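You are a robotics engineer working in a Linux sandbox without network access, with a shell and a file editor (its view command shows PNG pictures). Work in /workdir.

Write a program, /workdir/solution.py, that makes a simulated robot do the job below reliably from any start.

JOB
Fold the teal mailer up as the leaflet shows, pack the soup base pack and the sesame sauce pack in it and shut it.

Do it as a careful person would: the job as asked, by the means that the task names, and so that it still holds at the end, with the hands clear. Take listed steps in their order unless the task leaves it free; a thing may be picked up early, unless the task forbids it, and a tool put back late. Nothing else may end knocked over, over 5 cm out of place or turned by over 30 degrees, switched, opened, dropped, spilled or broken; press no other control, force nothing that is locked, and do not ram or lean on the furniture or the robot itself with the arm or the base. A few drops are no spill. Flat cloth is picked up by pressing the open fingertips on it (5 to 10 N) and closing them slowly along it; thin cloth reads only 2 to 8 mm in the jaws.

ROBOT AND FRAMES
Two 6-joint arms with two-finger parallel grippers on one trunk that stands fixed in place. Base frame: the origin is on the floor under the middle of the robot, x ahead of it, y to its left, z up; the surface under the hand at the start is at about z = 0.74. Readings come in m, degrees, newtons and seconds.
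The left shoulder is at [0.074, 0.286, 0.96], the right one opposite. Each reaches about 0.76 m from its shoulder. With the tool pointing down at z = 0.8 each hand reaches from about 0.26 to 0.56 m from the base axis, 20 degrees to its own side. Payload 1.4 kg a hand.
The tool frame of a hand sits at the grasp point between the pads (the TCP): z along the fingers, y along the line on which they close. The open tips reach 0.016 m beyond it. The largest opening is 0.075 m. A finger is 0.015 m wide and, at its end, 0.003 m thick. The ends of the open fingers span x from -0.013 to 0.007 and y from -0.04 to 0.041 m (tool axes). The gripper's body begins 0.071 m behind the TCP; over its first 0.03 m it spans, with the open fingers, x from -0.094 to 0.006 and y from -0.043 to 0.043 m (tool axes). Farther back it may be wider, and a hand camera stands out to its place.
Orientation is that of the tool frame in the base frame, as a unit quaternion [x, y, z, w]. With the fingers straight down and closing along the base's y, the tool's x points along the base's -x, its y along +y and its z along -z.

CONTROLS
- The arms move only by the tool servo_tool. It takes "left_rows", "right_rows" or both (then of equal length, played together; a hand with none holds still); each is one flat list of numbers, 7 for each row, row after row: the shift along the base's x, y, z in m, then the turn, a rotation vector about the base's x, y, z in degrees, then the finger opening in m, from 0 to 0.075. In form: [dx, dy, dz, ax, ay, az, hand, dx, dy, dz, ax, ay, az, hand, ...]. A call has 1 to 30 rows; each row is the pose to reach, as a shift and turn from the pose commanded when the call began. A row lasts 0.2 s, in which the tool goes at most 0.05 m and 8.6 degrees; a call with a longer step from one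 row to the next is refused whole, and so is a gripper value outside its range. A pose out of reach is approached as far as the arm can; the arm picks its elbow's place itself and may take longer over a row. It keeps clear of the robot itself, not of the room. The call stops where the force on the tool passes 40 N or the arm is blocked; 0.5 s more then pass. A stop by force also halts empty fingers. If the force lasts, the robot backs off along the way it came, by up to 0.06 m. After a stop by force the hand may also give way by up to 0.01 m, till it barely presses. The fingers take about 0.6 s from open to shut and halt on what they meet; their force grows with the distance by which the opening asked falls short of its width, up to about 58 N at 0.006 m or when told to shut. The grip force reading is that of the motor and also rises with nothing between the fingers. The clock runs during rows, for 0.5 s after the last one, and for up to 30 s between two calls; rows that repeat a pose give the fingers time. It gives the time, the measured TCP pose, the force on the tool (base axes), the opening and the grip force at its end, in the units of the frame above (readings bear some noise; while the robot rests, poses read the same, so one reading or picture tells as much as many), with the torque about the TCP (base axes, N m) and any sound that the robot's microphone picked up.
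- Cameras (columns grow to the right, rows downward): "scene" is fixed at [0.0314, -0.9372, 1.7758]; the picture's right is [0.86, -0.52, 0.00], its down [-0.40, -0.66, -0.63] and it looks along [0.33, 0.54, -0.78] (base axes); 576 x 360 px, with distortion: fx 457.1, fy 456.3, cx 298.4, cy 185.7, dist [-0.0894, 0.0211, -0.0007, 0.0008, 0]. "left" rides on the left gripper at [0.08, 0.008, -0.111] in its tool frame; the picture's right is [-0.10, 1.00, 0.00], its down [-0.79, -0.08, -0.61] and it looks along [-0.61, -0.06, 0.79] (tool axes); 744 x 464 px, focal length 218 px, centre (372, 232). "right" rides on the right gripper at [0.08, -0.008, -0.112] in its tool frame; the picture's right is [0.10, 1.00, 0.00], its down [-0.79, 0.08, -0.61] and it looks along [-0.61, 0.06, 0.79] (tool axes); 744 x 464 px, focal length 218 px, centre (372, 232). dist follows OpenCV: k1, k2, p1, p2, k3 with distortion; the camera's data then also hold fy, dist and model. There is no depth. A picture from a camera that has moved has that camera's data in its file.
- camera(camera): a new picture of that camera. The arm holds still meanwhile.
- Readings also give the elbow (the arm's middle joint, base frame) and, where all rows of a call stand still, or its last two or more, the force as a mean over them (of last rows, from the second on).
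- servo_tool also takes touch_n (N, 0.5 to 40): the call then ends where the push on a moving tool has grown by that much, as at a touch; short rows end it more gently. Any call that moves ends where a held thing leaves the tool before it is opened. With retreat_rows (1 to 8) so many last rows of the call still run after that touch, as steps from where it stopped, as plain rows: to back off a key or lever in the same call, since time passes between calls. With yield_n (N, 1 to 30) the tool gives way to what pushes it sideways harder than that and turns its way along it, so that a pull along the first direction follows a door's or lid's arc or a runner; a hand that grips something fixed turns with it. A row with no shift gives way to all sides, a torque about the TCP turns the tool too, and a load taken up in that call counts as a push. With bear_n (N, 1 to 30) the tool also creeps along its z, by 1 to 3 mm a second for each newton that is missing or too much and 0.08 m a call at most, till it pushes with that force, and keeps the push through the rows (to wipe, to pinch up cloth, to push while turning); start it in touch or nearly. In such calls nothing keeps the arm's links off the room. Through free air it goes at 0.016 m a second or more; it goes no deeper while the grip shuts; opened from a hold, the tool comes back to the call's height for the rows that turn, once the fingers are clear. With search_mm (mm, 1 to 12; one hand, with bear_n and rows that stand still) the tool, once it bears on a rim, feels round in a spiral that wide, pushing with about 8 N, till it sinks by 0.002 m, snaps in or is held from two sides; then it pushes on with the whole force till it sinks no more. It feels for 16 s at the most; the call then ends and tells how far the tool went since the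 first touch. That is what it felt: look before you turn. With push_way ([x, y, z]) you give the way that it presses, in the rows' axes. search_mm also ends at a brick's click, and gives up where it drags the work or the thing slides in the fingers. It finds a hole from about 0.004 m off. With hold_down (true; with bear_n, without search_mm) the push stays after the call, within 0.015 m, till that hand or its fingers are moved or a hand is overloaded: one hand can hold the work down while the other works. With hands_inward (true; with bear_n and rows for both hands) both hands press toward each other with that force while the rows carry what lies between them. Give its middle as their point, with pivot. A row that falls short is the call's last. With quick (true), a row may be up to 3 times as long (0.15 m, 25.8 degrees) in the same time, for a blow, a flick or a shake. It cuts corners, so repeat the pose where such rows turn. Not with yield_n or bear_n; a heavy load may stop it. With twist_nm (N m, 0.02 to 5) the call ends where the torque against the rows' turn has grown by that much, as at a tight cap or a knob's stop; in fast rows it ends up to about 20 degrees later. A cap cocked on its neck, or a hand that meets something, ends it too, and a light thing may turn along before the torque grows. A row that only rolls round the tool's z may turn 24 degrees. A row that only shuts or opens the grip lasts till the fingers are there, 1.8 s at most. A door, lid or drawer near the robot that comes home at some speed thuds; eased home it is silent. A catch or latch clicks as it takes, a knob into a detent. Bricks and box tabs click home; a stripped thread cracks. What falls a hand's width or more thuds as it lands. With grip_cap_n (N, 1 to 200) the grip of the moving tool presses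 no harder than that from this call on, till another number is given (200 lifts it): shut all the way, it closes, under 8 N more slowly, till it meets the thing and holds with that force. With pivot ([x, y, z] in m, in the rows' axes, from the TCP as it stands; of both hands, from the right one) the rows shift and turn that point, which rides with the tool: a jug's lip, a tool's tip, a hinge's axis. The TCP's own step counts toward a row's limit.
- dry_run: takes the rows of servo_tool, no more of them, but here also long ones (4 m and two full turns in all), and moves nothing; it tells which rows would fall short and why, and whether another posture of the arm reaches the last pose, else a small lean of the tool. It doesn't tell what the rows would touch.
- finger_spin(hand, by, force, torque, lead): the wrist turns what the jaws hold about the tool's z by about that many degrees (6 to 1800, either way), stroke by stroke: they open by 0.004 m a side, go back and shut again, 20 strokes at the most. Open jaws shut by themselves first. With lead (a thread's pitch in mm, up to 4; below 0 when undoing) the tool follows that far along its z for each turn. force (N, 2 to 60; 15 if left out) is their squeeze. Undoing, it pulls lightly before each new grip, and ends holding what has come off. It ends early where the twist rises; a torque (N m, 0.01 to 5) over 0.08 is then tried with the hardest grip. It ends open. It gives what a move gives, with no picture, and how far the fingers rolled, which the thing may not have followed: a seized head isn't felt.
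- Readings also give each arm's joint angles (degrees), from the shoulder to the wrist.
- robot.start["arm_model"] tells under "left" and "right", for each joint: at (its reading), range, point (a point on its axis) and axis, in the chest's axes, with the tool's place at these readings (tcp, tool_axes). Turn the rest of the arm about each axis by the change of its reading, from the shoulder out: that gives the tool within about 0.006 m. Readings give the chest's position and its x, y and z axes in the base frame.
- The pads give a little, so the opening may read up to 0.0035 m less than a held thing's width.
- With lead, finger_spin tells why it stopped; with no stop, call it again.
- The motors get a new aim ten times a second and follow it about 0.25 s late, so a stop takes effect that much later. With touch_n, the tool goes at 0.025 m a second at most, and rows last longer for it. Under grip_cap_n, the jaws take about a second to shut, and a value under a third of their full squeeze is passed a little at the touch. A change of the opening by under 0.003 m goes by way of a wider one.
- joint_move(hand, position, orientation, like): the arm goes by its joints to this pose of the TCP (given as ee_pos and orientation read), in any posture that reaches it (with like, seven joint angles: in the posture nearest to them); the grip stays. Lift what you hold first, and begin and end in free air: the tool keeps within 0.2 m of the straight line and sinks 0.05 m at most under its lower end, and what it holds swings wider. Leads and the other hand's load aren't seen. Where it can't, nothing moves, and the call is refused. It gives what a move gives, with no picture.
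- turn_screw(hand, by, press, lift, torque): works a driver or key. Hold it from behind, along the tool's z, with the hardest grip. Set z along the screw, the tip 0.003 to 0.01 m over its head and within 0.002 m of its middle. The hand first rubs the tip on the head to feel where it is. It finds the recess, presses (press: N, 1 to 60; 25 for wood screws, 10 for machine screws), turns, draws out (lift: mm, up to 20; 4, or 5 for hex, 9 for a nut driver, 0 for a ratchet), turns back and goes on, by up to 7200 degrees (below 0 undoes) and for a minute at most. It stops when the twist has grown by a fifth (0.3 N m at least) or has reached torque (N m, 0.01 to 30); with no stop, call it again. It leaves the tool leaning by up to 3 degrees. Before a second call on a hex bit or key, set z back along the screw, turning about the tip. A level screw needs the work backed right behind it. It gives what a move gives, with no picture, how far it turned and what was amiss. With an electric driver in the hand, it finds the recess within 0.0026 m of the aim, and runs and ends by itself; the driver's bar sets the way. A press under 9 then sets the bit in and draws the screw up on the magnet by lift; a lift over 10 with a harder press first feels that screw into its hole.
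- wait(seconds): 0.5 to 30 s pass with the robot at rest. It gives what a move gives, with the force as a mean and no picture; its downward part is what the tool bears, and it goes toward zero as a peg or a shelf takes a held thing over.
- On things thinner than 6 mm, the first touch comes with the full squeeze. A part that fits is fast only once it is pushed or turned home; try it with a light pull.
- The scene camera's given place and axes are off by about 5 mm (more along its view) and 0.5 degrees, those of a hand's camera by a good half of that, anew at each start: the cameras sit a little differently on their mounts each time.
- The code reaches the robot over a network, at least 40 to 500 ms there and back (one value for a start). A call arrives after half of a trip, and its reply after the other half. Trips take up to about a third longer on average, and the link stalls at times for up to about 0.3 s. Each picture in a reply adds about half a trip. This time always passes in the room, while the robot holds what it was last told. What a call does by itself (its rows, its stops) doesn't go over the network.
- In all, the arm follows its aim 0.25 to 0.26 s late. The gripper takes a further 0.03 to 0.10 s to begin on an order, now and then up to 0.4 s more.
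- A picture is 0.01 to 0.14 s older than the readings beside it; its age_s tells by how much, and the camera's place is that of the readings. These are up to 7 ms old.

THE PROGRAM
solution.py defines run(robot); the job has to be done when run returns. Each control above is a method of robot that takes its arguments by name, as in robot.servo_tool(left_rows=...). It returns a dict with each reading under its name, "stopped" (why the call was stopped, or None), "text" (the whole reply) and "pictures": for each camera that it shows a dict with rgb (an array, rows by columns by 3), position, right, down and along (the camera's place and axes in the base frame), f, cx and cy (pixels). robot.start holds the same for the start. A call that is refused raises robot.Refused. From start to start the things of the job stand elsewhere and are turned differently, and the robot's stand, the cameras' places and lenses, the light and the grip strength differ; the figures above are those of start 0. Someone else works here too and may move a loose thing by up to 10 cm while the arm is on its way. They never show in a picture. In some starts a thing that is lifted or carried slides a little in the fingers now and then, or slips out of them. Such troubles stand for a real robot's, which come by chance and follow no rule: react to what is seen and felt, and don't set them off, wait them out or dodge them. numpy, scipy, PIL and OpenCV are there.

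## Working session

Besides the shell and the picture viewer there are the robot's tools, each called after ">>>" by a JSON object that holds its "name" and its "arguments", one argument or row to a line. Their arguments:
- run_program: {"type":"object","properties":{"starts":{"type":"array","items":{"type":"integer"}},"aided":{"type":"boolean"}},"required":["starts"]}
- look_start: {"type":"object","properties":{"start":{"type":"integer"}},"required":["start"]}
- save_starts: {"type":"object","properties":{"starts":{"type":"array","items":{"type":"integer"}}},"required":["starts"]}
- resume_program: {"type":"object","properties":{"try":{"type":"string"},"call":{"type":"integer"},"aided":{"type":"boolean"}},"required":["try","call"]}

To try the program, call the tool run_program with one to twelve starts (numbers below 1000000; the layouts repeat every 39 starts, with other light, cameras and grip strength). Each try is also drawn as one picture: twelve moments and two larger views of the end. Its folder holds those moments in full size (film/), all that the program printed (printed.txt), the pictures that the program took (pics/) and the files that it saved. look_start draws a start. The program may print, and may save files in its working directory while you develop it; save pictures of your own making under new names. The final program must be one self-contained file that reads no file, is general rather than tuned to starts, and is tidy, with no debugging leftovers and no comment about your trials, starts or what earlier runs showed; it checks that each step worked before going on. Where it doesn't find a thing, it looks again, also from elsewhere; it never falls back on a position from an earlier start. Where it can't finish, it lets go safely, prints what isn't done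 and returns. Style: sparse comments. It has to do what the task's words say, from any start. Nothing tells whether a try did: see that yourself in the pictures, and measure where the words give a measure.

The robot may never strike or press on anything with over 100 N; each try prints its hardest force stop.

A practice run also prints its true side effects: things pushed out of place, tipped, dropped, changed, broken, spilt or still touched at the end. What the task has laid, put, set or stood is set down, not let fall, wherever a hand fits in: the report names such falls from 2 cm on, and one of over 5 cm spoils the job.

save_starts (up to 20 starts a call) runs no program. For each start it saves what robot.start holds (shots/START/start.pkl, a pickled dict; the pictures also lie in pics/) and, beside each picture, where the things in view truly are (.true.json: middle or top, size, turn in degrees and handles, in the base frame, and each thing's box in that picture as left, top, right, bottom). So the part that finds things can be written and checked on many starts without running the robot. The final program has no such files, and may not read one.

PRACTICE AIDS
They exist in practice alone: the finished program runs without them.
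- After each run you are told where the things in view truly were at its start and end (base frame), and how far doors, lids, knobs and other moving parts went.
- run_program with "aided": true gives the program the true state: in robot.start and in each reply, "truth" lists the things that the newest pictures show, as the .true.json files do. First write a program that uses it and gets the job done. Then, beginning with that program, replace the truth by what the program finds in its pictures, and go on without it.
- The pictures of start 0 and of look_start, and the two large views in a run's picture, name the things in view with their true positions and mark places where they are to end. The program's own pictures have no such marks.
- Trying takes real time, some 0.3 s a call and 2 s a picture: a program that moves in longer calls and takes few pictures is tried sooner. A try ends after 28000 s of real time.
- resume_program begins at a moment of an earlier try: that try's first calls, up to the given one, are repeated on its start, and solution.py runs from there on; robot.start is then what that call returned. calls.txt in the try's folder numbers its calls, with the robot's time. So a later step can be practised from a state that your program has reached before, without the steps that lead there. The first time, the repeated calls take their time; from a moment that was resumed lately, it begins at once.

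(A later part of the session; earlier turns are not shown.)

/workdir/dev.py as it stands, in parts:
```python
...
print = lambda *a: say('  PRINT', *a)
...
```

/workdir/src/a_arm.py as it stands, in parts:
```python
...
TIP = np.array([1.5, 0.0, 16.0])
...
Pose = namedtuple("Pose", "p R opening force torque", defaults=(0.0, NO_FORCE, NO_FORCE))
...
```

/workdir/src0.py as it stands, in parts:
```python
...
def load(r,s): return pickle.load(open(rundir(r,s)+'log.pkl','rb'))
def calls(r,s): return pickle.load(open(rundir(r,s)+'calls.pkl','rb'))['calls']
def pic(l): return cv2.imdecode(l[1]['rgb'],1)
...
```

```bash
cd /workdir && cat src/j_job.py src/b_mailer.py; ./ll 083 236 238 | grep -v ' look' | head -70
```

```text
class Job(Mover):
    """The steps in their order, each repeated until the pictures show that it is done."""

    # Good places for the mailer: at first turned so that the arms face its front and back, later its sides.
    SLANTED, SQUARE = (375 - 22j, -134), (405 - 45j, -94)

    def __init__(self, robot):
        super().__init__(robot)
        self.packed, self.undone = [], ""

    def back_off(self):
        """Lets go of what the hands press or pinch, and draws them back."""
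        self.carrying = False
        for name in SIDE:
            try:
                p, R, opening = self.goal[name][:3]
                self.go(name, Pose(p, R, opening), Pose(p, R, min(WIDE, self.opening(name) + 30)),
                        rest=3, grip_cap_n=200)
                self.go(name, backed(self.goal[name], 70))
            except (Failed, self.robot.Refused):
                continue

    def until(self, what, done, action, check=None, tries=5):
        self.undone = what
        for _ in range(tries):
            for part in filter(None, (action, check)) if not done() else ():
                try:
                    part()
                except (Failed, self.robot.Refused) as trouble:
                    print(f"Trying to {what}: {trouble}")
                    self.back_off()
        if not done():
            raise Failed("it did not work in several tries")

    def find_mailer(self):
        self.mailer, share = find_blank(self.survey(self.random.uniform(-60, 60)))
        if share < 0.4:
            raise Failed("no flat blank is in sight")
        self.calibrate()

    def shove_blank(self, place):
        """The first push of a plan that takes the flat blank to a place. Returns whether there is one."""
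        start, goal = ((z, spin(yaw)) for z, yaw in (self.mailer.place(), place))
        for z, e, (shifts, turns, track) in Shoves(self.table, map(corners, self.packs.values())).search(start, goal):
            self.shove(z + e * track)
            self.mailer = self.mailer.placed(z + e * shifts[-1], np.angle(e * turns[-1], deg=True))
            return True
        return False

    def unparked(self):
        return [name for name in PACK_IS_YELLOW if name not in self.packs or self.packs[name].place.imag > self.PARKED]

    def park_pack(self):
        self.find_packs()
        for name in sorted(self.unparked(), key=lambda name: abs(self.packs[name].place + 300j))[:1]:
            self.ferry(name)

    def better_place(self, fold, ideal):
        return Rehearsal(self, fold, ideal).better_place(self.mailer.place())

    def fold(self, what, fold, ideal, done, ranges):
        """One fold of the mailer, which is first moved if the hands cannot do it where it is."""
        def action():
            place = self.mailer["lid"] < 20 and self.better_place(fold, ideal)
            if place and self.mailer["front"] > 45:
                self.drag(*place)
                self.look_all(ranges)
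            elif place and self.shove_blank(place):
                return
            fold(self)

        self.until(what, done, action, partial(self.look_all, ranges))

    def look_all(self, ranges):
        walls = (80, 95) if self.locked else (0, 100)
        self.look(dict(back=walls, front=walls, **ranges))
        self.mailer.update({name + MARK[s]: fold for s in self.locked for name, fold in ROLLED.items()})

    def past(self, angle, *names):
        return lambda: all(self.mailer[name] > angle for name in names)

    def pack(self, name):
        def action():
            self.find_packs()
            self.pack_in(name, len(self.packed))

        def done():
            pack, whole = find_pack(self.views, name, CARD + PACK_SIZE[2] * len(self.packed))
            if whole and abs(pack.place - self.mailer.place()[0]) < 35:
                self.packs[name] = pack
                return True

        self.until(f"put the {name} in", done, action, partial(self.look_all, {}))
        self.packed.append(name)

    def prepare(self):
        self.until("find the mailer", lambda: self.rounds, self.find_mailer, partial(self.look, {}, 1), 3)

    def clear(self):
        self.until("set the packs aside", lambda: not self.unparked(), self.park_pack, tries=16)

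    def bring(self):
        arrived = []

        def action():
            place = self.better_place(Folder.raise_front, self.SLANTED)
            if not place or not self.shove_blank(place):
                arrived.append(place)

        self.look({}, 1)
        self.until("bring the blank between the arms", lambda: arrived, action, partial(self.look, {}, 1), 30)

    def tune(self):
        self.until("calibrate the arms", lambda: self.rounds[1:], self.calibrate, partial(self.look, {}), 3)

    def front(self):
        self.fold("raise the front wall", Folder.raise_front, self.SLANTED, self.past(45, "front"), {})

    def crease(self):
        self.fold("crease the front wall", Folder.crease_front, self.SLANTED, self.past(72, "front"), {})

    def back(self):
        self.fold("raise the back wall", Folder.raise_back, self.SLANTED, self.past(58, "back"), {})

    def ears(self, s):
        ears = dict.fromkeys(("front ear" + MARK[s], "back ear" + MARK[s]), (0, 110))
        self.fold("fold the ears in", partial(Folder.fold_ears, s=s), self.SQUARE, self.past(65, *ears), ears)

    def side(self, s):
        self.fold("roll the side walls over", partial(Folder.roll_side, s=s), self.SQUARE, lambda: s in self.locked,
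                  {name + MARK[s]: (0, 100) for name in ("outer", "top", "inner")})

    def tuck(self):
        self.fold("bend the tuck flap", Folder.bend_tuck, self.SQUARE, self.past(60, "tuck"), dict(tuck=(0, 110)))

    def wing(self, s):
        wing = {"wing" + MARK[s]: (0, 120)}
        self.fold("bend the wings", partial(Folder.bend_wing, s=s), self.SQUARE, self.past(83, *wing), wing)

    def shut(self):
        self.fold("shut the lid", Folder.shut_lid, self.SQUARE, self.past(84, "lid"), dict(lid=(0, 92), tuck=(0, 110)))

    def steps(self):
        return [self.prepare, self.clear, self.bring, self.tune, self.front, self.crease, self.back,
                *(partial(step, s) for step in (self.ears, self.side) for s in MARK),
                *(partial(self.pack, name) for name in PACK_IS_YELLOW), self.tuck,
                *(partial(self.wing, s) for s in MARK), self.shut]


def run(robot):
    job = Job(robot)
    try:
        for step in job.steps():
            step()
    except (Failed, robot.Refused) as trouble:
        job.back_off()
        print(f"Not done: could not {job.undone} ({trouble}); the steps after that are left undone too.")
    else:
        print("The mailer is folded, packed and shut.")


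CARD = 3.0
WALL_Y, LID_Y, TUCK_Y, FRONT_EDGE = 51.5, 110.5, 210.0, -109.7
EAR_X, WING_X, WING_EDGE = 85.0, 77.0, 126.2
OUTER_X, TOP_X, INNER_X, FLAP_EDGE = 88.5, 147.4, 154.2, 209.7
MARK = {1: "+", -1: "-"}
ROLLED = {"outer": 90, "top": 82, "inner": 98, "front ear": 91, "back ear": 91}
Panel = namedtuple("Panel", "parent hinge outward outline")


def make_panels():
    """The panels of the flat blank, parents first. A name ends in + on the right side and in - on the left."""
    def both(half):
        return half + [(-x, y) for x, y in half[::-1] if x]

    middle = {
        "floor": (None, (0, WALL_Y), (0, -1), both([(OUTER_X, -WALL_Y), (OUTER_X, WALL_Y)])),
        "front": ("floor", (0, -WALL_Y), (0, -1), both([(0, -99), (5.5, -100.2), (9.1, -104.7), (10.4, FRONT_EDGE),
                                                        (EAR_X, FRONT_EDGE), (EAR_X, -WALL_Y)])),
        "back": ("floor", (0, WALL_Y), (0, 1), both([(EAR_X, WALL_Y), (EAR_X, LID_Y)])),
        "lid": ("back", (0, LID_Y), (0, 1), both([(WING_X, LID_Y), (WING_X, TUCK_Y)])),
        "tuck": ("lid", (0, TUCK_Y), (0, 1), both([(72.4, TUCK_Y), (72.4, 240.7), (68.1, 252), (59.9, 259.2),
                                                   (51, 261.5)])),
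    }
    ear = [(EAR_X, 54.5), (126.6, 54.8), (131.6, 57), (131.6, 92), (106.7, 106.4), (EAR_X, 107.8)]
    right = {
        "front ear": ("front", (EAR_X, 0), [(x, -y) for x, y in ear[::-1]]),
        "back ear": ("back", (EAR_X, 0), ear),
        "wing": ("lid", (WING_X, 0), [(WING_X, 112), (88.9, 114.6), (99.3, 120.6), (110.8, 131.7),
                                      (WING_EDGE, 153.1), (WING_EDGE, 185.2), (WING_X, 202.5)]),
        "outer": ("floor", (OUTER_X, 0), [(OUTER_X, -51.7), (TOP_X, -53), (TOP_X, 53), (OUTER_X, 51.7)]),
        "top": ("outer", (TOP_X, 0), [(TOP_X, -49), (INNER_X, -48.7), (INNER_X, 48.7), (TOP_X, 49)]),
        "inner": ("top", (INNER_X, 0), [(INNER_X, -48.7), (FLAP_EDGE, -46), (FLAP_EDGE, 46), (INNER_X, 48.7)]),
    }
    panels = {name: Panel(parent, vec(*hinge, CARD / 2), vec(*outward, 0), vec(*outline))
              for name, (parent, hinge, outward, outline) in middle.items()}
    for s, mark in MARK.items():
        for name, (parent, hinge, outline) in right.items():
            panels[name + mark] = Panel(parent + mark * (parent in right), vec(s * hinge[0], 0, CARD / 2),
                                        vec(s, 0, 0), vec(*outline[::s]) * (s, 1))
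    return panels


PANELS = make_panels()


def folded(angles):
    """For each panel, the rotation and shift that take it from the flat blank to its place in the box frame."""
    frames = {None: (np.eye(3), np.zeros(3))}
    for name, panel in PANELS.items():
        R, t = frames[panel.parent]
        x, y, _ = panel.outward * angles.get(name, 0.0)
        fold = rot("x", y) if y else rot("y", -x)
        frames[name] = R @ fold, t + R @ (panel.hinge - fold @ panel.hinge)
    return frames


def spot(name, point, angles):
    """Where a point of the flat blank lies once its panel is folded."""
    R, t = folded(angles)[name]
    return R @ point + t


class Mailer(dict):
    """The mailer's pose (x, y, z, yaw, pitch, roll) and the fold of each panel; what is not named is zero."""

    def __missing__(self, key):
        return 0.0

    def but(self, changes):
        return Mailer({**self, **changes})

    def plus(self, keys, steps):
        return self.but({key: self[key] + step for key, step in zip(keys, steps)})

    def frame(self):
        R = rot("z", self["yaw"]) @ rot("x", self["pitch"]) @ rot("y", self["roll"])
        return R, vec(self["x"], self["y"], self["z"])

    def frames(self):
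        (B, origin), local = self.frame(), folded(self)
        R, t = map(np.array, zip(*(local[name] for name in PANELS)))
        return B @ R, t @ B.T + origin

    def polygons(self):
        return [panel.outline @ R[:, :2].T + R[:, 2] * CARD / 2 + t
                for panel, R, t in zip(PANELS.values(), *self.frames())]

    def rocked(self, tipped):
        """The mailer resting on its floor or, tipped, on its back wall and lid."""
        return self.but(dict(floor=tipped * self["back"]))

    def stances(self):
        """The shapes that it may have taken by itself: a shut lid may spring up, a half-raised back may tip it."""
        if self["lid"] > 70:
            return [self, self.but(dict(lid=52, tuck=25))]
        return [self.rocked(False), self.rocked(True)] if 10 < self["back"] < 45 else [self]

    def curl(self, s):
        return self["top" + MARK[s]] + self["inner" + MARK[s]]

    def place(self):
        return complex(self["x"], self["y"]), self["yaw"]

    def placed(self, z, yaw):
        return self.but(dict(x=z.real, y=z.imag, yaw=yaw))


def dots(polygons):
    """Points strewn over convex polygons."""
    points = []
    for polygon, scale in product(polygons, (1, 0.7, 0.35)):
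        ring = scale * polygon + (1 - scale) * (polygon.min(0) + polygon.max(0)) / 2
        points += [np.linspace(a, b, 2 + int(np.linalg.norm(b - a) / 14))[1:]
                   for a, b in zip(ring, np.roll(ring, 1, 0))]
    return np.concatenate(points)
== runs/083_start236
11 t10 calibrate  
  misfit 20 1.0 1.6
  gauge -8.7 5.6 1.3
90 t116 pick soup  (right,0,42) {'soup': (450, 180, 8, 11, 0), 'sesa': (576, 112, 8, -91, 0)} (438+187j,12)
100 t130 put_down soup  (420-450j,-23) (right,0,42)  
109 t145 pick sesam (left,0,0) {'soup': (416, -458, 8, -24, 0), 'sesa': (576, 112, 8, -91, 0)} (562+118j,90)
  !! 114 ['stopped in row 3 (left hand): the force on the tool passed its limit at 40 N (the readings are from after the stop); the commanded pose is now the measured one']
  PRINT Trying to set the packs aside: stopped in row 3 (left hand): the force on the tool passed its limit at 40 N (the readings are from after the stop); the commanded pose is now the measured one
114 t153 back_off  
128 t169 pick sesam (left,180,20) {'soup': (416, -458, 8, -24, 0), 'sesa': (571, 113, 8, -89, 0)} (560+122j,90)
138 t183 put_down sesam (435+0j,-39) (left,0,20)  
145 t191 pick sesam (right,180,8) {'soup': (416, -458, 8, -24, 0), 'sesa': (440, -5, 11, -40, 0)} (433-1j,141)
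158 t208 put_down sesam (315-535j,-43) (right,0,8)  
169 t224 shove (389-222j,332-219j)  
178 t241 shove (285+180j,342+181j)  
187 t257 shove (319+180j,458+152j)  
200 t278 calibrate  
  misfit 40 1.0 1.9
  gauge -8.7 6.9 1.4
270 t371 raise_front  
297 t444 crease_front  
314 t499 drag 375-22j -134  
332 t527 raise_back  
348 t585 drag 405-45j -94  
365 t612 fold_ears 1  
385 t669 fold_ears -1  
408 t734 roll_side 1  
  !! 428 ['heard: click']
440 t795 roll_side -1  
  !! 461 ['heard: click']
473 t853 pack_in soup  0  
473 t853 pick soup  (right,180,8) {'soup': (416, -458, 8, -24, 0), 'sesa': (308, -538, 8, -44, 0)} (418-451j,157)
498 t891 pack_in sesam 1  
498 t891 pick sesam (right,180,8) {'soup': (415, -49, 11, 84, 0), 'sesa': (308, -538, 8, -44, 0)} (311-534j,137)
525 t930 bend_tuck {'soup': (415, -49, 11, 84, 0), 'sesa': (417, -54, 28, 83, 0)} 
550 t985 bend_wing 1  
579 t1060 bend_wing -1  
608 t1134 shut_lid  
  !! 615 ['stopped in row 11 (right hand): the held thing left the tool; the commanded pose is now the measured one']
DONE 632 time 1183.0 cpu 65
== runs/083_start238
11 t12 calibrate  
  misfit 20 0.8 1.7
  gauge -0.6 3.0 0.6
89 t125 pick soup  (right,0,8) {'soup': (354, 104, 8, 72, 0), 'sesa': (466, 126, 8, -158, 0)} (352+105j,73)
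102 t143 put_down soup  (420-450j,-23) (right,0,8)  
109 t156 pick sesam (right,0,30) {'soup': (416, -457, 8, -24, 0), 'sesa': (466, 126, 8, -158, 0)} (460+127j,22)
119 t172 put_down sesam (350-560j,-42) (right,0,30)  
131 t192 shove (463+98j,569+5j)  
  !! 135 ['stopped in row 2 (left hand): the force on the tool passed its limit at 40 N (the readings are from after the stop); the commanded pose is now the measured one']
  PRINT Trying to bring the blank between the arms: stopped in row 2 (left hand): the force on the tool passed its limit at 40 N (the readings are from after the stop); the commanded pose is now the measured one
135 t204 back_off  
143 t216 shove (414+82j,526-6j)  
152 t237 shove (460-380j,354-286j)  
161 t255 shove (263+117j,401+150j)  
170 t275 shove (405-265j,280-201j)  
183 t296 calibrate  
  misfit 40 0.9 1.8
  gauge -2.9 3.3 0.8
254 t404 raise_front  
285 t492 crease_front  
304 t552 raise_back  
320 t611 drag 405-45j -94  
337 t639 fold_ears 1  
357 t700 fold_ears -1  
380 t768 roll_side 1  
  !! 402 ['heard: click']
414 t837 roll_side -1  
  !! 434 ['heard: click']
```

```bash
cd /workdir && cat src0.py; python3 - <<'E'
from src0 import *
for s,a,b in ((236,109,116),(238,131,137)):
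    print('==',s)
    for c in calls(83,s):
        if a<=c['n']<=b:
            for h in c['hands']:
                G,P=Pose(*c['goal'][h]),Pose(*c['pose'][h])
                print(c['n'],c['at'][:2],h,np.round(P.p+P.R@TIP),'goal',np.round(G.p+G.R@TIP),'F',c['reply'][h+'_wrist_force'],'q',np.round(c['reply'][h+'_joint angles']),'o',round(P.opening), 'elb',c['reply'][h+'_elbow'])
E
sed -n 110,118p runs/083_start236/calls.txt | cut -c1-400; sed -n 132,138p runs/083_start238/calls.txt | cut -c1-400; ls runs/083_start236 runs/083_start236/pics | head -40
```

```text
import glob,pickle,time,sys
from tools import save,grid,lab,start,truth
for _f in sorted(glob.glob('/workdir/src/*.py')): exec(compile(open(_f).read(),_f,'exec'))
np.set_printoptions(suppress=True,precision=2,linewidth=200)
def qs(r,h): return np.delete(np.array(r[h+'_joint angles'],float),2)
def camR(c):
    U,_,V=np.linalg.svd(np.array([c['right'],c['down'],c['along']]).T); return U@V
def mkview(A,h,r,last):
    c=r['pictures'][h]
    pose=(c['position']*1000-TABLE,camR(c)) if h=='scene' else A[h].camera(qs(last,h))
    v=View(c,pose,[P for k in A for P in A[k].parts(Pose(*A[k].tool(qs(last,k)),1000*last[k+'_opening']))[k==h:]]); v.rgb=c['rgb']; return v
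NAMES={'front wall':'front','back wall':'back','lid':'lid','tuck flap':'tuck'}
for w,m in (('right','+'),('left','-')): NAMES.update({f'{w} front ear':'front ear'+m,f'{w} back ear':'back ear'+m,f'{w} lid wing':'wing'+m,f'{w} outer wall':'outer'+m,f'{w} wall top':'top'+m,f'{w} inner wall':'inner'+m})
def true_mailer(T,old={}):
    m=Mailer(old)
    for t in T or []:
        if t['name']=='teal mailer': m.update(x=t['centre'][0]*1000,y=t['centre'][1]*1000,yaw=t['yaw'])
        elif t['name'][12:] in NAMES and 'now' in t: m[NAMES[t['name'][12:]]]=t['now']
    return m
def draw(T,v,m,crop=True,k=2):
    im=cv2.resize(np.clip(v.rgb*(0.5+0.8*v.free[...,None]),0,255).astype(np.uint8),None,fx=k,fy=k)
    i,uv,n,L=T.edges(v,m)
    for p,c in zip(uv,T.crease[i]): cv2.circle(im,tuple(((p+.5)*k*16-8).astype(int).tolist()),16,(255,255,0) if c else (255,0,0),-1,cv2.LINE_AA,4)
    if crop and len(uv):
        a=np.maximum((uv.min(0)-20)*k,0).astype(int); b=((uv.max(0)+20)*k).astype(int); im=im[a[1]:b[1],a[0]:b[0]]
        f=min(1.3,520/im.shape[1],420/im.shape[0]); im=cv2.resize(im,None,fx=f,fy=f,interpolation=cv2.INTER_AREA)
    return im[::-1,::-1]
def rundir(r,s): return f'/workdir/runs/{int(r):03d}_start{s}/'
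def load(r,s): return pickle.load(open(rundir(r,s)+'log.pkl','rb'))
def calls(r,s): return pickle.load(open(rundir(r,s)+'calls.pkl','rb'))['calls']
def pic(l): return cv2.imdecode(l[1]['rgb'],1)
def view_of(l):
    A={h:Arm(h) for h in SIDE}
    for h in SIDE: A[h].errors=l[5][h]
    h,c,last=l[0],dict(l[1],rgb=pic(l)),l[3]
    pose=(c['position']*1000-TABLE,camR(c)) if h=='scene' else A[h].camera(qs(last,h))
    v=View(c,pose,[P for k in A for P in A[k].parts(Pose(*A[k].tool(qs(last,k)),1000*last[k+'_opening']))[k==h:]]); v.rgb=c['rgb']; return v
== 236
110 ['enter:941', 'approach:956'] left [569. 113.  98.] goal [562. 118.  90.] F [0.8, -0.4, -0.7] q [ 17.  67.   0.  30.  76.  90. 107.] o 75 elb [0.3112, 0.223, 1.0641]
110 ['enter:941', 'approach:956'] right [ 290. -388.  189.] goal [ 290. -390.  190.] F [-1.0, 0.3, -0.8] q [-12.   0.   0. 112.  68.  91. -59.] o 75 elb [0.08, -0.3039, 1.2241]
114 ['pick:1634', 'ferry:1694'] left [573. 115.  33.] goal [573. 115.  33.] F [-2.4, 0.4, -3.2] q [ 17.  74.   0.  30.  70.  90. 107.] o 75 elb [0.3219, 0.221, 1.033]
115 ['back_off:1738', 'until:1752'] left [578. 116.  39.] goal [573. 115.  33.] F [-6.6, 1.5, -0.8] q [ 17.  74.   0.  29.  70.  90. 106.] o 75 elb [0.3219, 0.222, 1.034]
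116 ['back_off:1738', 'until:1752'] right [ 290. -388.  189.] goal [ 289. -389.  189.] F [-0.2, 0.0, 0.2] q [-12.   0.   0. 112.  68.  91. -58.] o 75 elb [0.081, -0.304, 1.224]
== 238
132 ['enter:941', 'approach:956'] left [463.  97.  35.] goal [463.  98.  35.] F [0.2, 0.5, 1.7] q [ 34.  42.   0.  92.  36.  91. -81.] o 0 elb [0.223, 0.1899, 1.157]
132 ['enter:941', 'approach:956'] right [ 289. -388.  189.] goal [ 290. -390.  190.] F [0.8, -0.2, 0.4] q [-13.  -0.   0. 113.  69.  89. -59.] o 75 elb [0.0778, -0.3042, 1.2239]
133 ['shove:1715', 'shove_blank:1766'] left [461.  97.   1.] goal [463.  98.   0.] F [-2.2, 0.1, 3.5] q [ 34.  46.   0.  94.  30.  92. -81.] o 0 elb [0.2341, 0.182, 1.144]
134 ['shove:1716', 'shove_blank:1766'] left [501.  66.  -1.] goal [569.   5.   0.] F [-17.1, 9.6, 23.6] q [ 37.  53.   0.  82.  30.  98. -80.] o 0 elb [0.245, 0.16, 1.118]
135 ['shove:1718', 'shove_blank:1766'] left [488.  79.   5.] goal [488.  79.   5.] F [0.1, 0.4, 1.0] q [ 37.  53.   0.  81.  36. 100. -79.] o 0 elb [0.244, 0.161, 1.12]
136 ['back_off:1738', 'until:1752'] left [506.  63.   6.] goal [488.  79.   5.] F [-1.0, 0.5, 0.9] q [ 37.  53.   0.  82.  30.  99. -80.] o 30 elb [0.244, 0.1609, 1.1189]
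137 ['back_off:1740', 'until:1752'] left [489.  63.  64.] goal [475.  76.  73.] F [0.3, 0.4, -1.3] q [ 38.  45.   0.  81.  40.  99. -79.] o 30 elb [0.2219, 0.1719, 1.1471]
110 149.5 s servo_tool
111 150.5 s wait
112 151.6 s wait
113 151.6 s camera
114 152.9 s servo_tool
115 154.5 s servo_tool
116 156.1 s servo_tool
117 157.3 s servo_tool
118 160.9 s servo_tool
132 197.3 s servo_tool
133 199.7 s servo_tool
134 203.2 s servo_tool
135 204.2 s servo_tool
136 206.1 s servo_tool
137 207.6 s servo_tool
138 209.3 s servo_tool
runs/083_start236:
calls.pkl
calls.txt
film
film.png
log.pkl
log.txt
pics
printed.txt
solution.py

runs/083_start236/pics:
000_left.json
000_left.png
000_right.json
000_right.png
000_scene.json
000_scene.png
003_left.json
003_left.png
004_right.json
004_right.png
008_left.json
008_left.png
009_right.json
009_right.png
012_scene.json
012_scene.png
016_left.json
016_left.png
019_left.json
019_left.png
023_left.json
023_left.png
027_left.json
027_left.png
030_left.json
030_left.png
034_left.json
034_left.png
```

```bash
cd /workdir && ls runs/083_start236/pics | grep -E '^(1[01][0-9]|12[0-9]).*png'; ls runs/083_start238/pics | grep -E '^(1[234][0-9]).*png'; python3 - <<'E'
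import cv2,numpy as np
from tools import *
a=[cv2.imread(p) for p in ('runs/083_start236/pics/000_scene.png','runs/083_start236/pics/113_left.png','runs/083_start238/pics/000_scene.png')]
import glob
a.append(cv2.imread(sorted(glob.glob('runs/083_start238/pics/14[0-3]_left.png'))[0]))
a=[cv2.resize(x,(744,464)) for x in a]
cv2.imwrite('v/a.png',np.vstack([np.hstack(a[:2]),np.hstack(a[2:])]))
E
```

```text
102_left.png
103_right.png
107_scene.png
110_right.png
122_right.png
131_right.png
135_right.png[ WARN:0@0.012] global loadsave.cpp:275 findDecoder imread_('runs/083_start236/pics/113_left.png'): can't open/read file: check file path/integrity
Traceback (most recent call last):
  File "<stdin>", line 5, in <module>
IndexError: list index out of range
```

View /workdir/v/a.png

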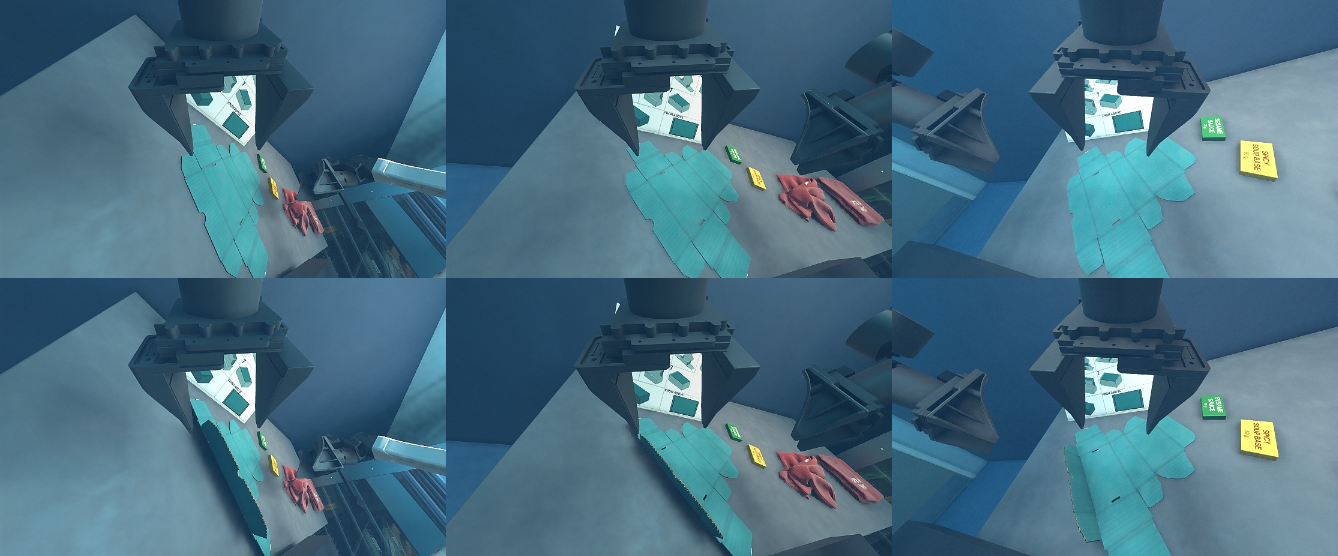

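```bash
cd /workdir && python3 - <<'E'
from src0 import *
for s in (236,238):
    L=load(83,s)
    print(type(L), len(L))
    print([(l[0],l[2]) if not isinstance(l[2],(list,dict)) else l[0] for l in L][:60] if isinstance(L,list) else L.keys())
    print([type(x) for x in L[0]] if isinstance(L,list) else '')
E
ls runs/083_start236/pics | grep png | tr '\n' ' '; ls runs/083_start238/pics | grep png | tr '\n' ' '; cat dev.py | head -80
```

```text
<class 'dict'> 2
dict_keys(['log', 'looks'])

<class 'dict'> 2
dict_keys(['log', 'looks'])

000_left.png 000_right.png 000_scene.png 003_left.png 004_right.png 008_left.png 009_right.png 012_scene.png 016_left.png 019_left.png 023_left.png 027_left.png 030_left.png 034_left.png 039_left.png 042_left.png 046_left.png 049_left.png 054_right.png 059_right.png 063_right.png 067_right.png 070_right.png 074_right.png 078_right.png 081_right.png 085_right.png 088_right.png 093_left.png 094_right.png 098_left.png 099_right.png 102_left.png 103_right.png 107_scene.png 110_right.png 130_right.png 134_left.png 143_left.png 144_right.png 147_left.png 148_right.png 151_scene.png 156_left.png 170_left.png 174_right.png 183_right.png 192_right.png 195_left.png 196_right.png 206_left.png 207_right.png 216_left.png 217_right.png 226_left.png 227_right.png 230_left.png 231_right.png 235_left.png 238_left.png 241_left.png 244_left.png 247_left.png 251_left.png 254_left.png 257_left.png 260_left.png 263_left.png 268_right.png 271_right.png 274_right.png 277_right.png 281_right.png 284_right.png 287_right.png 290_right.png 293_right.png 296_right.png 301_left.png 302_right.png 305_left.png 306_right.png 331_left.png 332_right.png 335_left.png 336_right.png 350_left.png 351_right.png 354_left.png 355_right.png 369_left.png 370_right.png 373_left.png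 374_right.png 387_left.png 388_right.png 391_left.png 392_right.png 405_left.png 406_right.png 409_left.png 410_right.png 426_left.png 427_right.png 430_left.png 431_right.png 451_left.png 452_right.png 455_left.png 456_right.png 485_left.png 486_right.png 489_left.png 490_right.png 519_left.png 520_right.png 523_left.png 524_right.png 527_right.png 533_right.png 545_left.png 546_right.png 549_left.png 550_right.png 553_right.png 561_right.png 573_left.png 574_right.png 577_left.png 578_right.png 599_left.png 600_right.png 603_left.png 604_right.png 629_left.png 630_right.png 633_left.png 634_right.png 659_left.png 660_right.png 663_left.png 664_right.png 684_left.png 685_right.png 688_left.png 689_right.png 000_left.png 000_right.png 000_scene.png 003_left.png 004_right.png 008_left.png 009_right.png 013_scene.png 017_left.png 020_left.png 025_left.png 029_left.png 033_left.png 036_left.png 040_left.png 044_left.png 047_left.png 051_left.png 056_right.png 060_right.png 064_right.png 067_right.png 071_right.png 075_right.png 079_right.png 082_right.png 086_right.png 089_right.png 094_left.png 095_right.png 099_left.png 100_right.png 104_left.png 105_right.png 108_scene.png 112_right.png 122_right.png 131_right.png 135_right.png 152_right.png 156_left.png 157_right.png 170_left.png 171_right.png 180_left.png 181_right.png 191_left.png 192_right.png 201_left.png 202_right.png 211_left.png 212_right.png 215_left.png 216_right.png 220_left.png 223_left.png 226_left.png 229_left.png 233_left.png 236_left.png 239_left.png 242_left.png 246_left.png 249_left.png 253_right.png 257_right.png 260_right.png 263_right.png 266_right.png 269_right.png 273_right.png 276_right.png 279_right.png 283_right.png 288_left.png 289_right.png 292_left.png 293_right.png 322_left.png 323_right.png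 326_left.png 327_right.png 341_left.png 342_right.png 347_left.png 348_right.png 361_left.png 362_right.png 365_left.png 366_right.png 379_left.png 380_right.png 383_left.png 384_right.png 400_left.png 401_right.png 404_left.png 406_right.png 425_left.png 426_right.png 429_left.png 430_right.png 461_left.png 462_right.png 465_left.png 466_right.png 494_left.png 495_right.png 498_left.png 499_right.png 502_right.png 510_left.png 511_right.png 514_left.png 515_right.png 518_right.png 525_right.png 536_left.png 537_right.png 540_left.png 541_right.png 545_right.png 551_right.png 562_left.png 563_right.png 566_left.png 567_right.png 588_left.png 589_right.png 592_left.png 593_right.png 619_left.png 620_right.png 623_left.png 624_right.png 636_left.png 637_right.png 640_left.png 641_right.png 665_left.png 666_right.png 669_left.png 670_right.png 687_left.png 688_right.png 691_left.png 692_right.png 

import base64, pickle, traceback, zlib, time as _time
np.set_printoptions(suppress=True, precision=1, linewidth=200)
LOG, LOOKS, SNAPS, CALLS = [], [], [], []
def say(*a, **k):
    with open('log.txt', 'a') as f: f.write(' '.join(map(str, a)) + '\n')
print = lambda *a: say('  PRINT', *a)
NAMES = {'front wall': 'front', 'back wall': 'back', 'lid': 'lid', 'tuck flap': 'tuck'}
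for w, m in (('right', '+'), ('left', '-')): NAMES.update({f'{w} front ear': 'front ear' + m, f'{w} back ear': 'back ear' + m, f'{w} lid wing': 'wing' + m, f'{w} outer wall': 'outer' + m, f'{w} wall top': 'top' + m, f'{w} inner wall': 'inner' + m})
def short(k): return ''.join(w[0] for w in k.split()) + k[-1] if ' ' in k else k[0] + k[-1] if k[-1] in '+-' else k[:2]
def true_state(things):
    T = {t['name']: t for t in things or []}; m = Mailer()
    if 'teal mailer' in T:
        t = T['teal mailer']; A = [(0, 0)]; Bb = [t['centre'][:2]]
        for n, xy in (('back wall', (0, 51.5)), ('front wall', (0, -51.5)), ('left outer wall', (-88.5, 0)), ('right outer wall', (88.5, 0))):
            if 'teal mailer ' + n in T: A.append(xy); Bb.append(T['teal mailer ' + n]['pivot'][:2])
        A = [(x, 51.5 + (y - 51.5) * cos(t['tilt'])) for x, y in A]
        a = np.array(A) @ [1, 1j]; c = np.array(Bb) @ [1000, 1000j]
        z = ((c - c.mean()) * np.conj(a - a.mean())).sum() + (3300 if t['tilt'] < 4 else 1) * np.exp(1j * np.radians(t['yaw'])); z /= abs(z); o = c.mean() - z * a.mean()
        m.update(x=o.real, y=o.imag, yaw=np.angle(z, deg=True), tilt=t['tilt'], floor=t['tilt'] * (t['tilt'] > 3))
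    for n, t in T.items():
        if n[12:] in NAMES and 'now' in t: m[NAMES[n[12:]]] = t['now']
    return m, {n[:4]: (round(1000 * t['centre'][0]), round(1000 * t['centre'][1]), round(1000 * t['centre'][2] - 740), round(t['yaw']), t['tilt']) for n, t in T.items() if n.endswith('pack') and 'goal' not in n}
class Spy:
    def __init__(s, robot): s.r = robot; s.start = robot.start; s.Refused = robot.Refused; s.last = robot.start; s.n = STATE.get('n', 0); s.truth = robot.start.get('truth')
    def __getattr__(s, name):
        def call(**kw):
            s.n += 1; r = getattr(s.r, name)(**kw); s.truth = r.get('truth')
            if name == 'camera':
                c = dict(r['pictures'][kw['camera']]); c['rgb'] = cv2.imencode('.png', np.asarray(c['rgb'], np.uint8))[1]
                LOG.append([kw['camera'], c, s.truth, {k: v for k, v in s.last.items() if k not in ('pictures', 'truth', 'text')}, s.n])
            elif name != 'dry_run':
                s.last = r
                extra = [l for l in r['text'].split('\n') if l and not l.startswith(('time', 'left_', 'right_', 'chest', 'stops so far', 'left joints', 'right joints'))]
                if extra: say('  !!', s.n, str(extra)[:230])
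            return r
        return call
class Quit(Exception): pass
class Dev(Job):
    def send(s, batch, options):
        ok = Job.send(s, batch, options)
        import sys; f = sys._getframe(1); chain = []
        while f and len(chain) < 2:
            if f.f_code.co_name not in ('move', 'go', 'grip', 'wrapped', 'carry'): chain.append(f'{f.f_code.co_name}:{f.f_lineno}')
            f = f.f_back
        CALLS.append(dict(n=s.robot.n, at=chain, hands=list(batch), goal={k: tuple(v) for k, v in s.goal.items()}, pose={k: tuple(s.pose(k)) for k in SIDE}, reply={k: v for k, v in s.reply.items() if k not in ('pictures', 'truth')}, truth=[dict(t) for t in true_state(s.robot.truth)], mailer=dict(s.mailer), gauge=s.__dict__.get('gauge')))
        return ok
    def view(s, name):
        v = Job.view(s, name); LOG[-1].append({h: a.errors.copy() for h, a in s.arms.items()}); return v
    def look(s, ranges, pairs=2):
        k, before, t0 = len(LOG), dict(s.mailer), _time.process_time(); fit = s.tracker.fit; got = []
        s.tracker.fit = lambda *a, **kw: (got.append(fit(*a, **kw)), got[-1])[1]
        try: Job.look(s, ranges, pairs)
        finally:
            del s.tracker.fit
            T, P = true_state([t for l in LOG[k:] for t in l[2] or []]); m = s.mailer
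            if 'x' in T:
                if s.__dict__.get('gauged') != len(s.rounds):
                    g = spin(m['yaw'] - T['yaw']); s.gauge = complex(m['x'], m['y']) - g * complex(T['x'], T['y']), g; s.gauged = len(s.rounds)
                    say('  gauge %.1f %.1f %.1f' % (m['x'] - T['x'], m['y'] - T['y'], m['yaw'] - T['yaw']))
                z = s.gauge[0] + s.gauge[1] * complex(T['x'], T['y']); T.update(x=z.real, y=z.imag, yaw=T['yaw'] + np.angle(s.gauge[1], deg=True))
            LOOKS.append(dict(pics=range(k, len(LOG)), before=before, ranges=ranges, fit=dict(m), truth=dict(T), n=s.robot.n, what=s.undone))
            folds = ' '.join(f"{short(k)}={m[k]:.0f}" + (f"({T[k]:.0f})" if k in T and abs(T[k] - m[k]) > 3 else '') for k in PANELS if (abs(m[k]) > 4 or abs(T[k]) > 4) and not (k[-1] in [MARK[x] for x in s.locked] and 'wing' not in k and k not in ranges))
            err = (m['x'] - T['x'], m['y'] - T['y'], wrap(m['yaw'] - T['yaw'])) if 'x' in T else (0, 0, 0)
            say(f"  look{len(LOOKS) - 1} {s.robot.n} ({m['x']:.0f},{m['y']:.0f},{m['yaw']:.0f})", 'err(%.1f,%.1f,%.1f)' % err if T else '', folds, 'q', *[f'{g[1]:.2f}' for g in got], f"tilt{T['tilt']}" if T['tilt'] else '')
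            if OPT.get('rescue') and T and (max(map(abs, err)) > 5 or any(abs(T[k] - m[k]) > 14 for k in ranges if k in T)):
                say('  RESCUE'); T.pop('tilt', 0); s.mailer = m.but(T)
    def adjust(s, rounds):
        e, m = Job.adjust(s, rounds); say('  misfit', len(m), '%.1f %.1f' % (np.median(m), m.max())); return e, m
    def snapshot(s, k):
        d = {n: v for n, v in s.__dict__.items() if n not in ('robot', 'reply', 'tracker', 'arms', 'views', 'table', 'sent', 'goal', 'mailer', 'packs', 'missed')}; d['rounds'] = [(dict(m), x) for m, x in s.rounds]
        SNAPS.append(pickle.dumps(dict(n=s.robot.n, step=k, d=d, errors={h: a.errors for h, a in s.arms.items()}, table=s.table and {n: np.float16(v) for n, v in s.table.__dict__.items()}, sent={h: tuple(v) for h, v in s.sent.items()}, goal={h: tuple(v) for h, v in s.goal.items()}, mailer=dict(s.mailer), packs={n: tuple(p) for n, p in s.packs.items()})))
def _wrap(name):
    owner = next(c for c in Job.__mro__ if name in vars(c)); inner = vars(owner)[name]
    def wrapped(s_, *a, **k):
        if isinstance(s_, Dev):
            fmt = lambda x: '(' + ','.join(map(fmt, x)) + ')' if isinstance(x, tuple) else fmt((x[0], x[-1])) if isinstance(x, np.ndarray) else x[:5] if isinstance(x, str) else f'{x:.0f}'
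            if name not in ('put_down', 'back_off', 'pick'): s_.snapshot(s_.k)
            say(s_.robot.n, f"t{s_.robot.last['time']:.0f}", name, *map(fmt, (*a, *k.values())), true_state(s_.robot.truth)[1] or '' if name in ('pick', 'rake', 'bend_tuck') else '', fmt(s_.packs[a[0]]) if name in ('pick', 'rake') else '')
```

```bash
cd /workdir && python3 - <<'E'
from src0 import *
ims=[]
for s,ns in ((236,(113,)),(238,(126,127,129,130,139,140,141,142))):
    L=load(83,s)['log']
    ims.append(cv2.resize(cv2.imread(f'runs/083_start{s}/pics/000_scene.png'),(744,464)))
    got=[l for l in L if l[4] in ns]
    print([(l[0],l[4]) for l in got])
    l=[l for l in got if l[0]=='left'][-1]
    ims.append(pic(l)[...,::-1])
    for t in l[2]:
        if 'mailer ' not in t['name']: print(t['name'],t.get('centre'),t.get('size'),t.get('yaw'))
cv2.imwrite('v/a.png',np.vstack([np.hstack(ims[:2]),np.hstack(ims[2:])]))
E
```

```text
[('left', 113)]
teal mailer [0.336, -0.036, 0.741] [0.176, 0.103, 0.003] -92.0
soup base pack [0.416, -0.458, 0.748] [0.09, 0.052, 0.017] -24.0
sesame sauce pack [0.576, 0.112, 0.748] [0.09, 0.052, 0.017] -91.0
leaflet [0.784, -0.109, 0.873] [0.42, 0.193, 0.265] -79.0
[('right', 127), ('left', 130), ('left', 142)]
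teal mailer [0.374, -0.14, 0.742] [0.176, 0.103, 0.003] -51.0
soup base pack [0.44, -0.55, 0.748] [0.09, 0.052, 0.017] 68.0
sesame sauce pack [0.35, -0.564, 0.748] [0.09, 0.052, 0.017] 137.0
```

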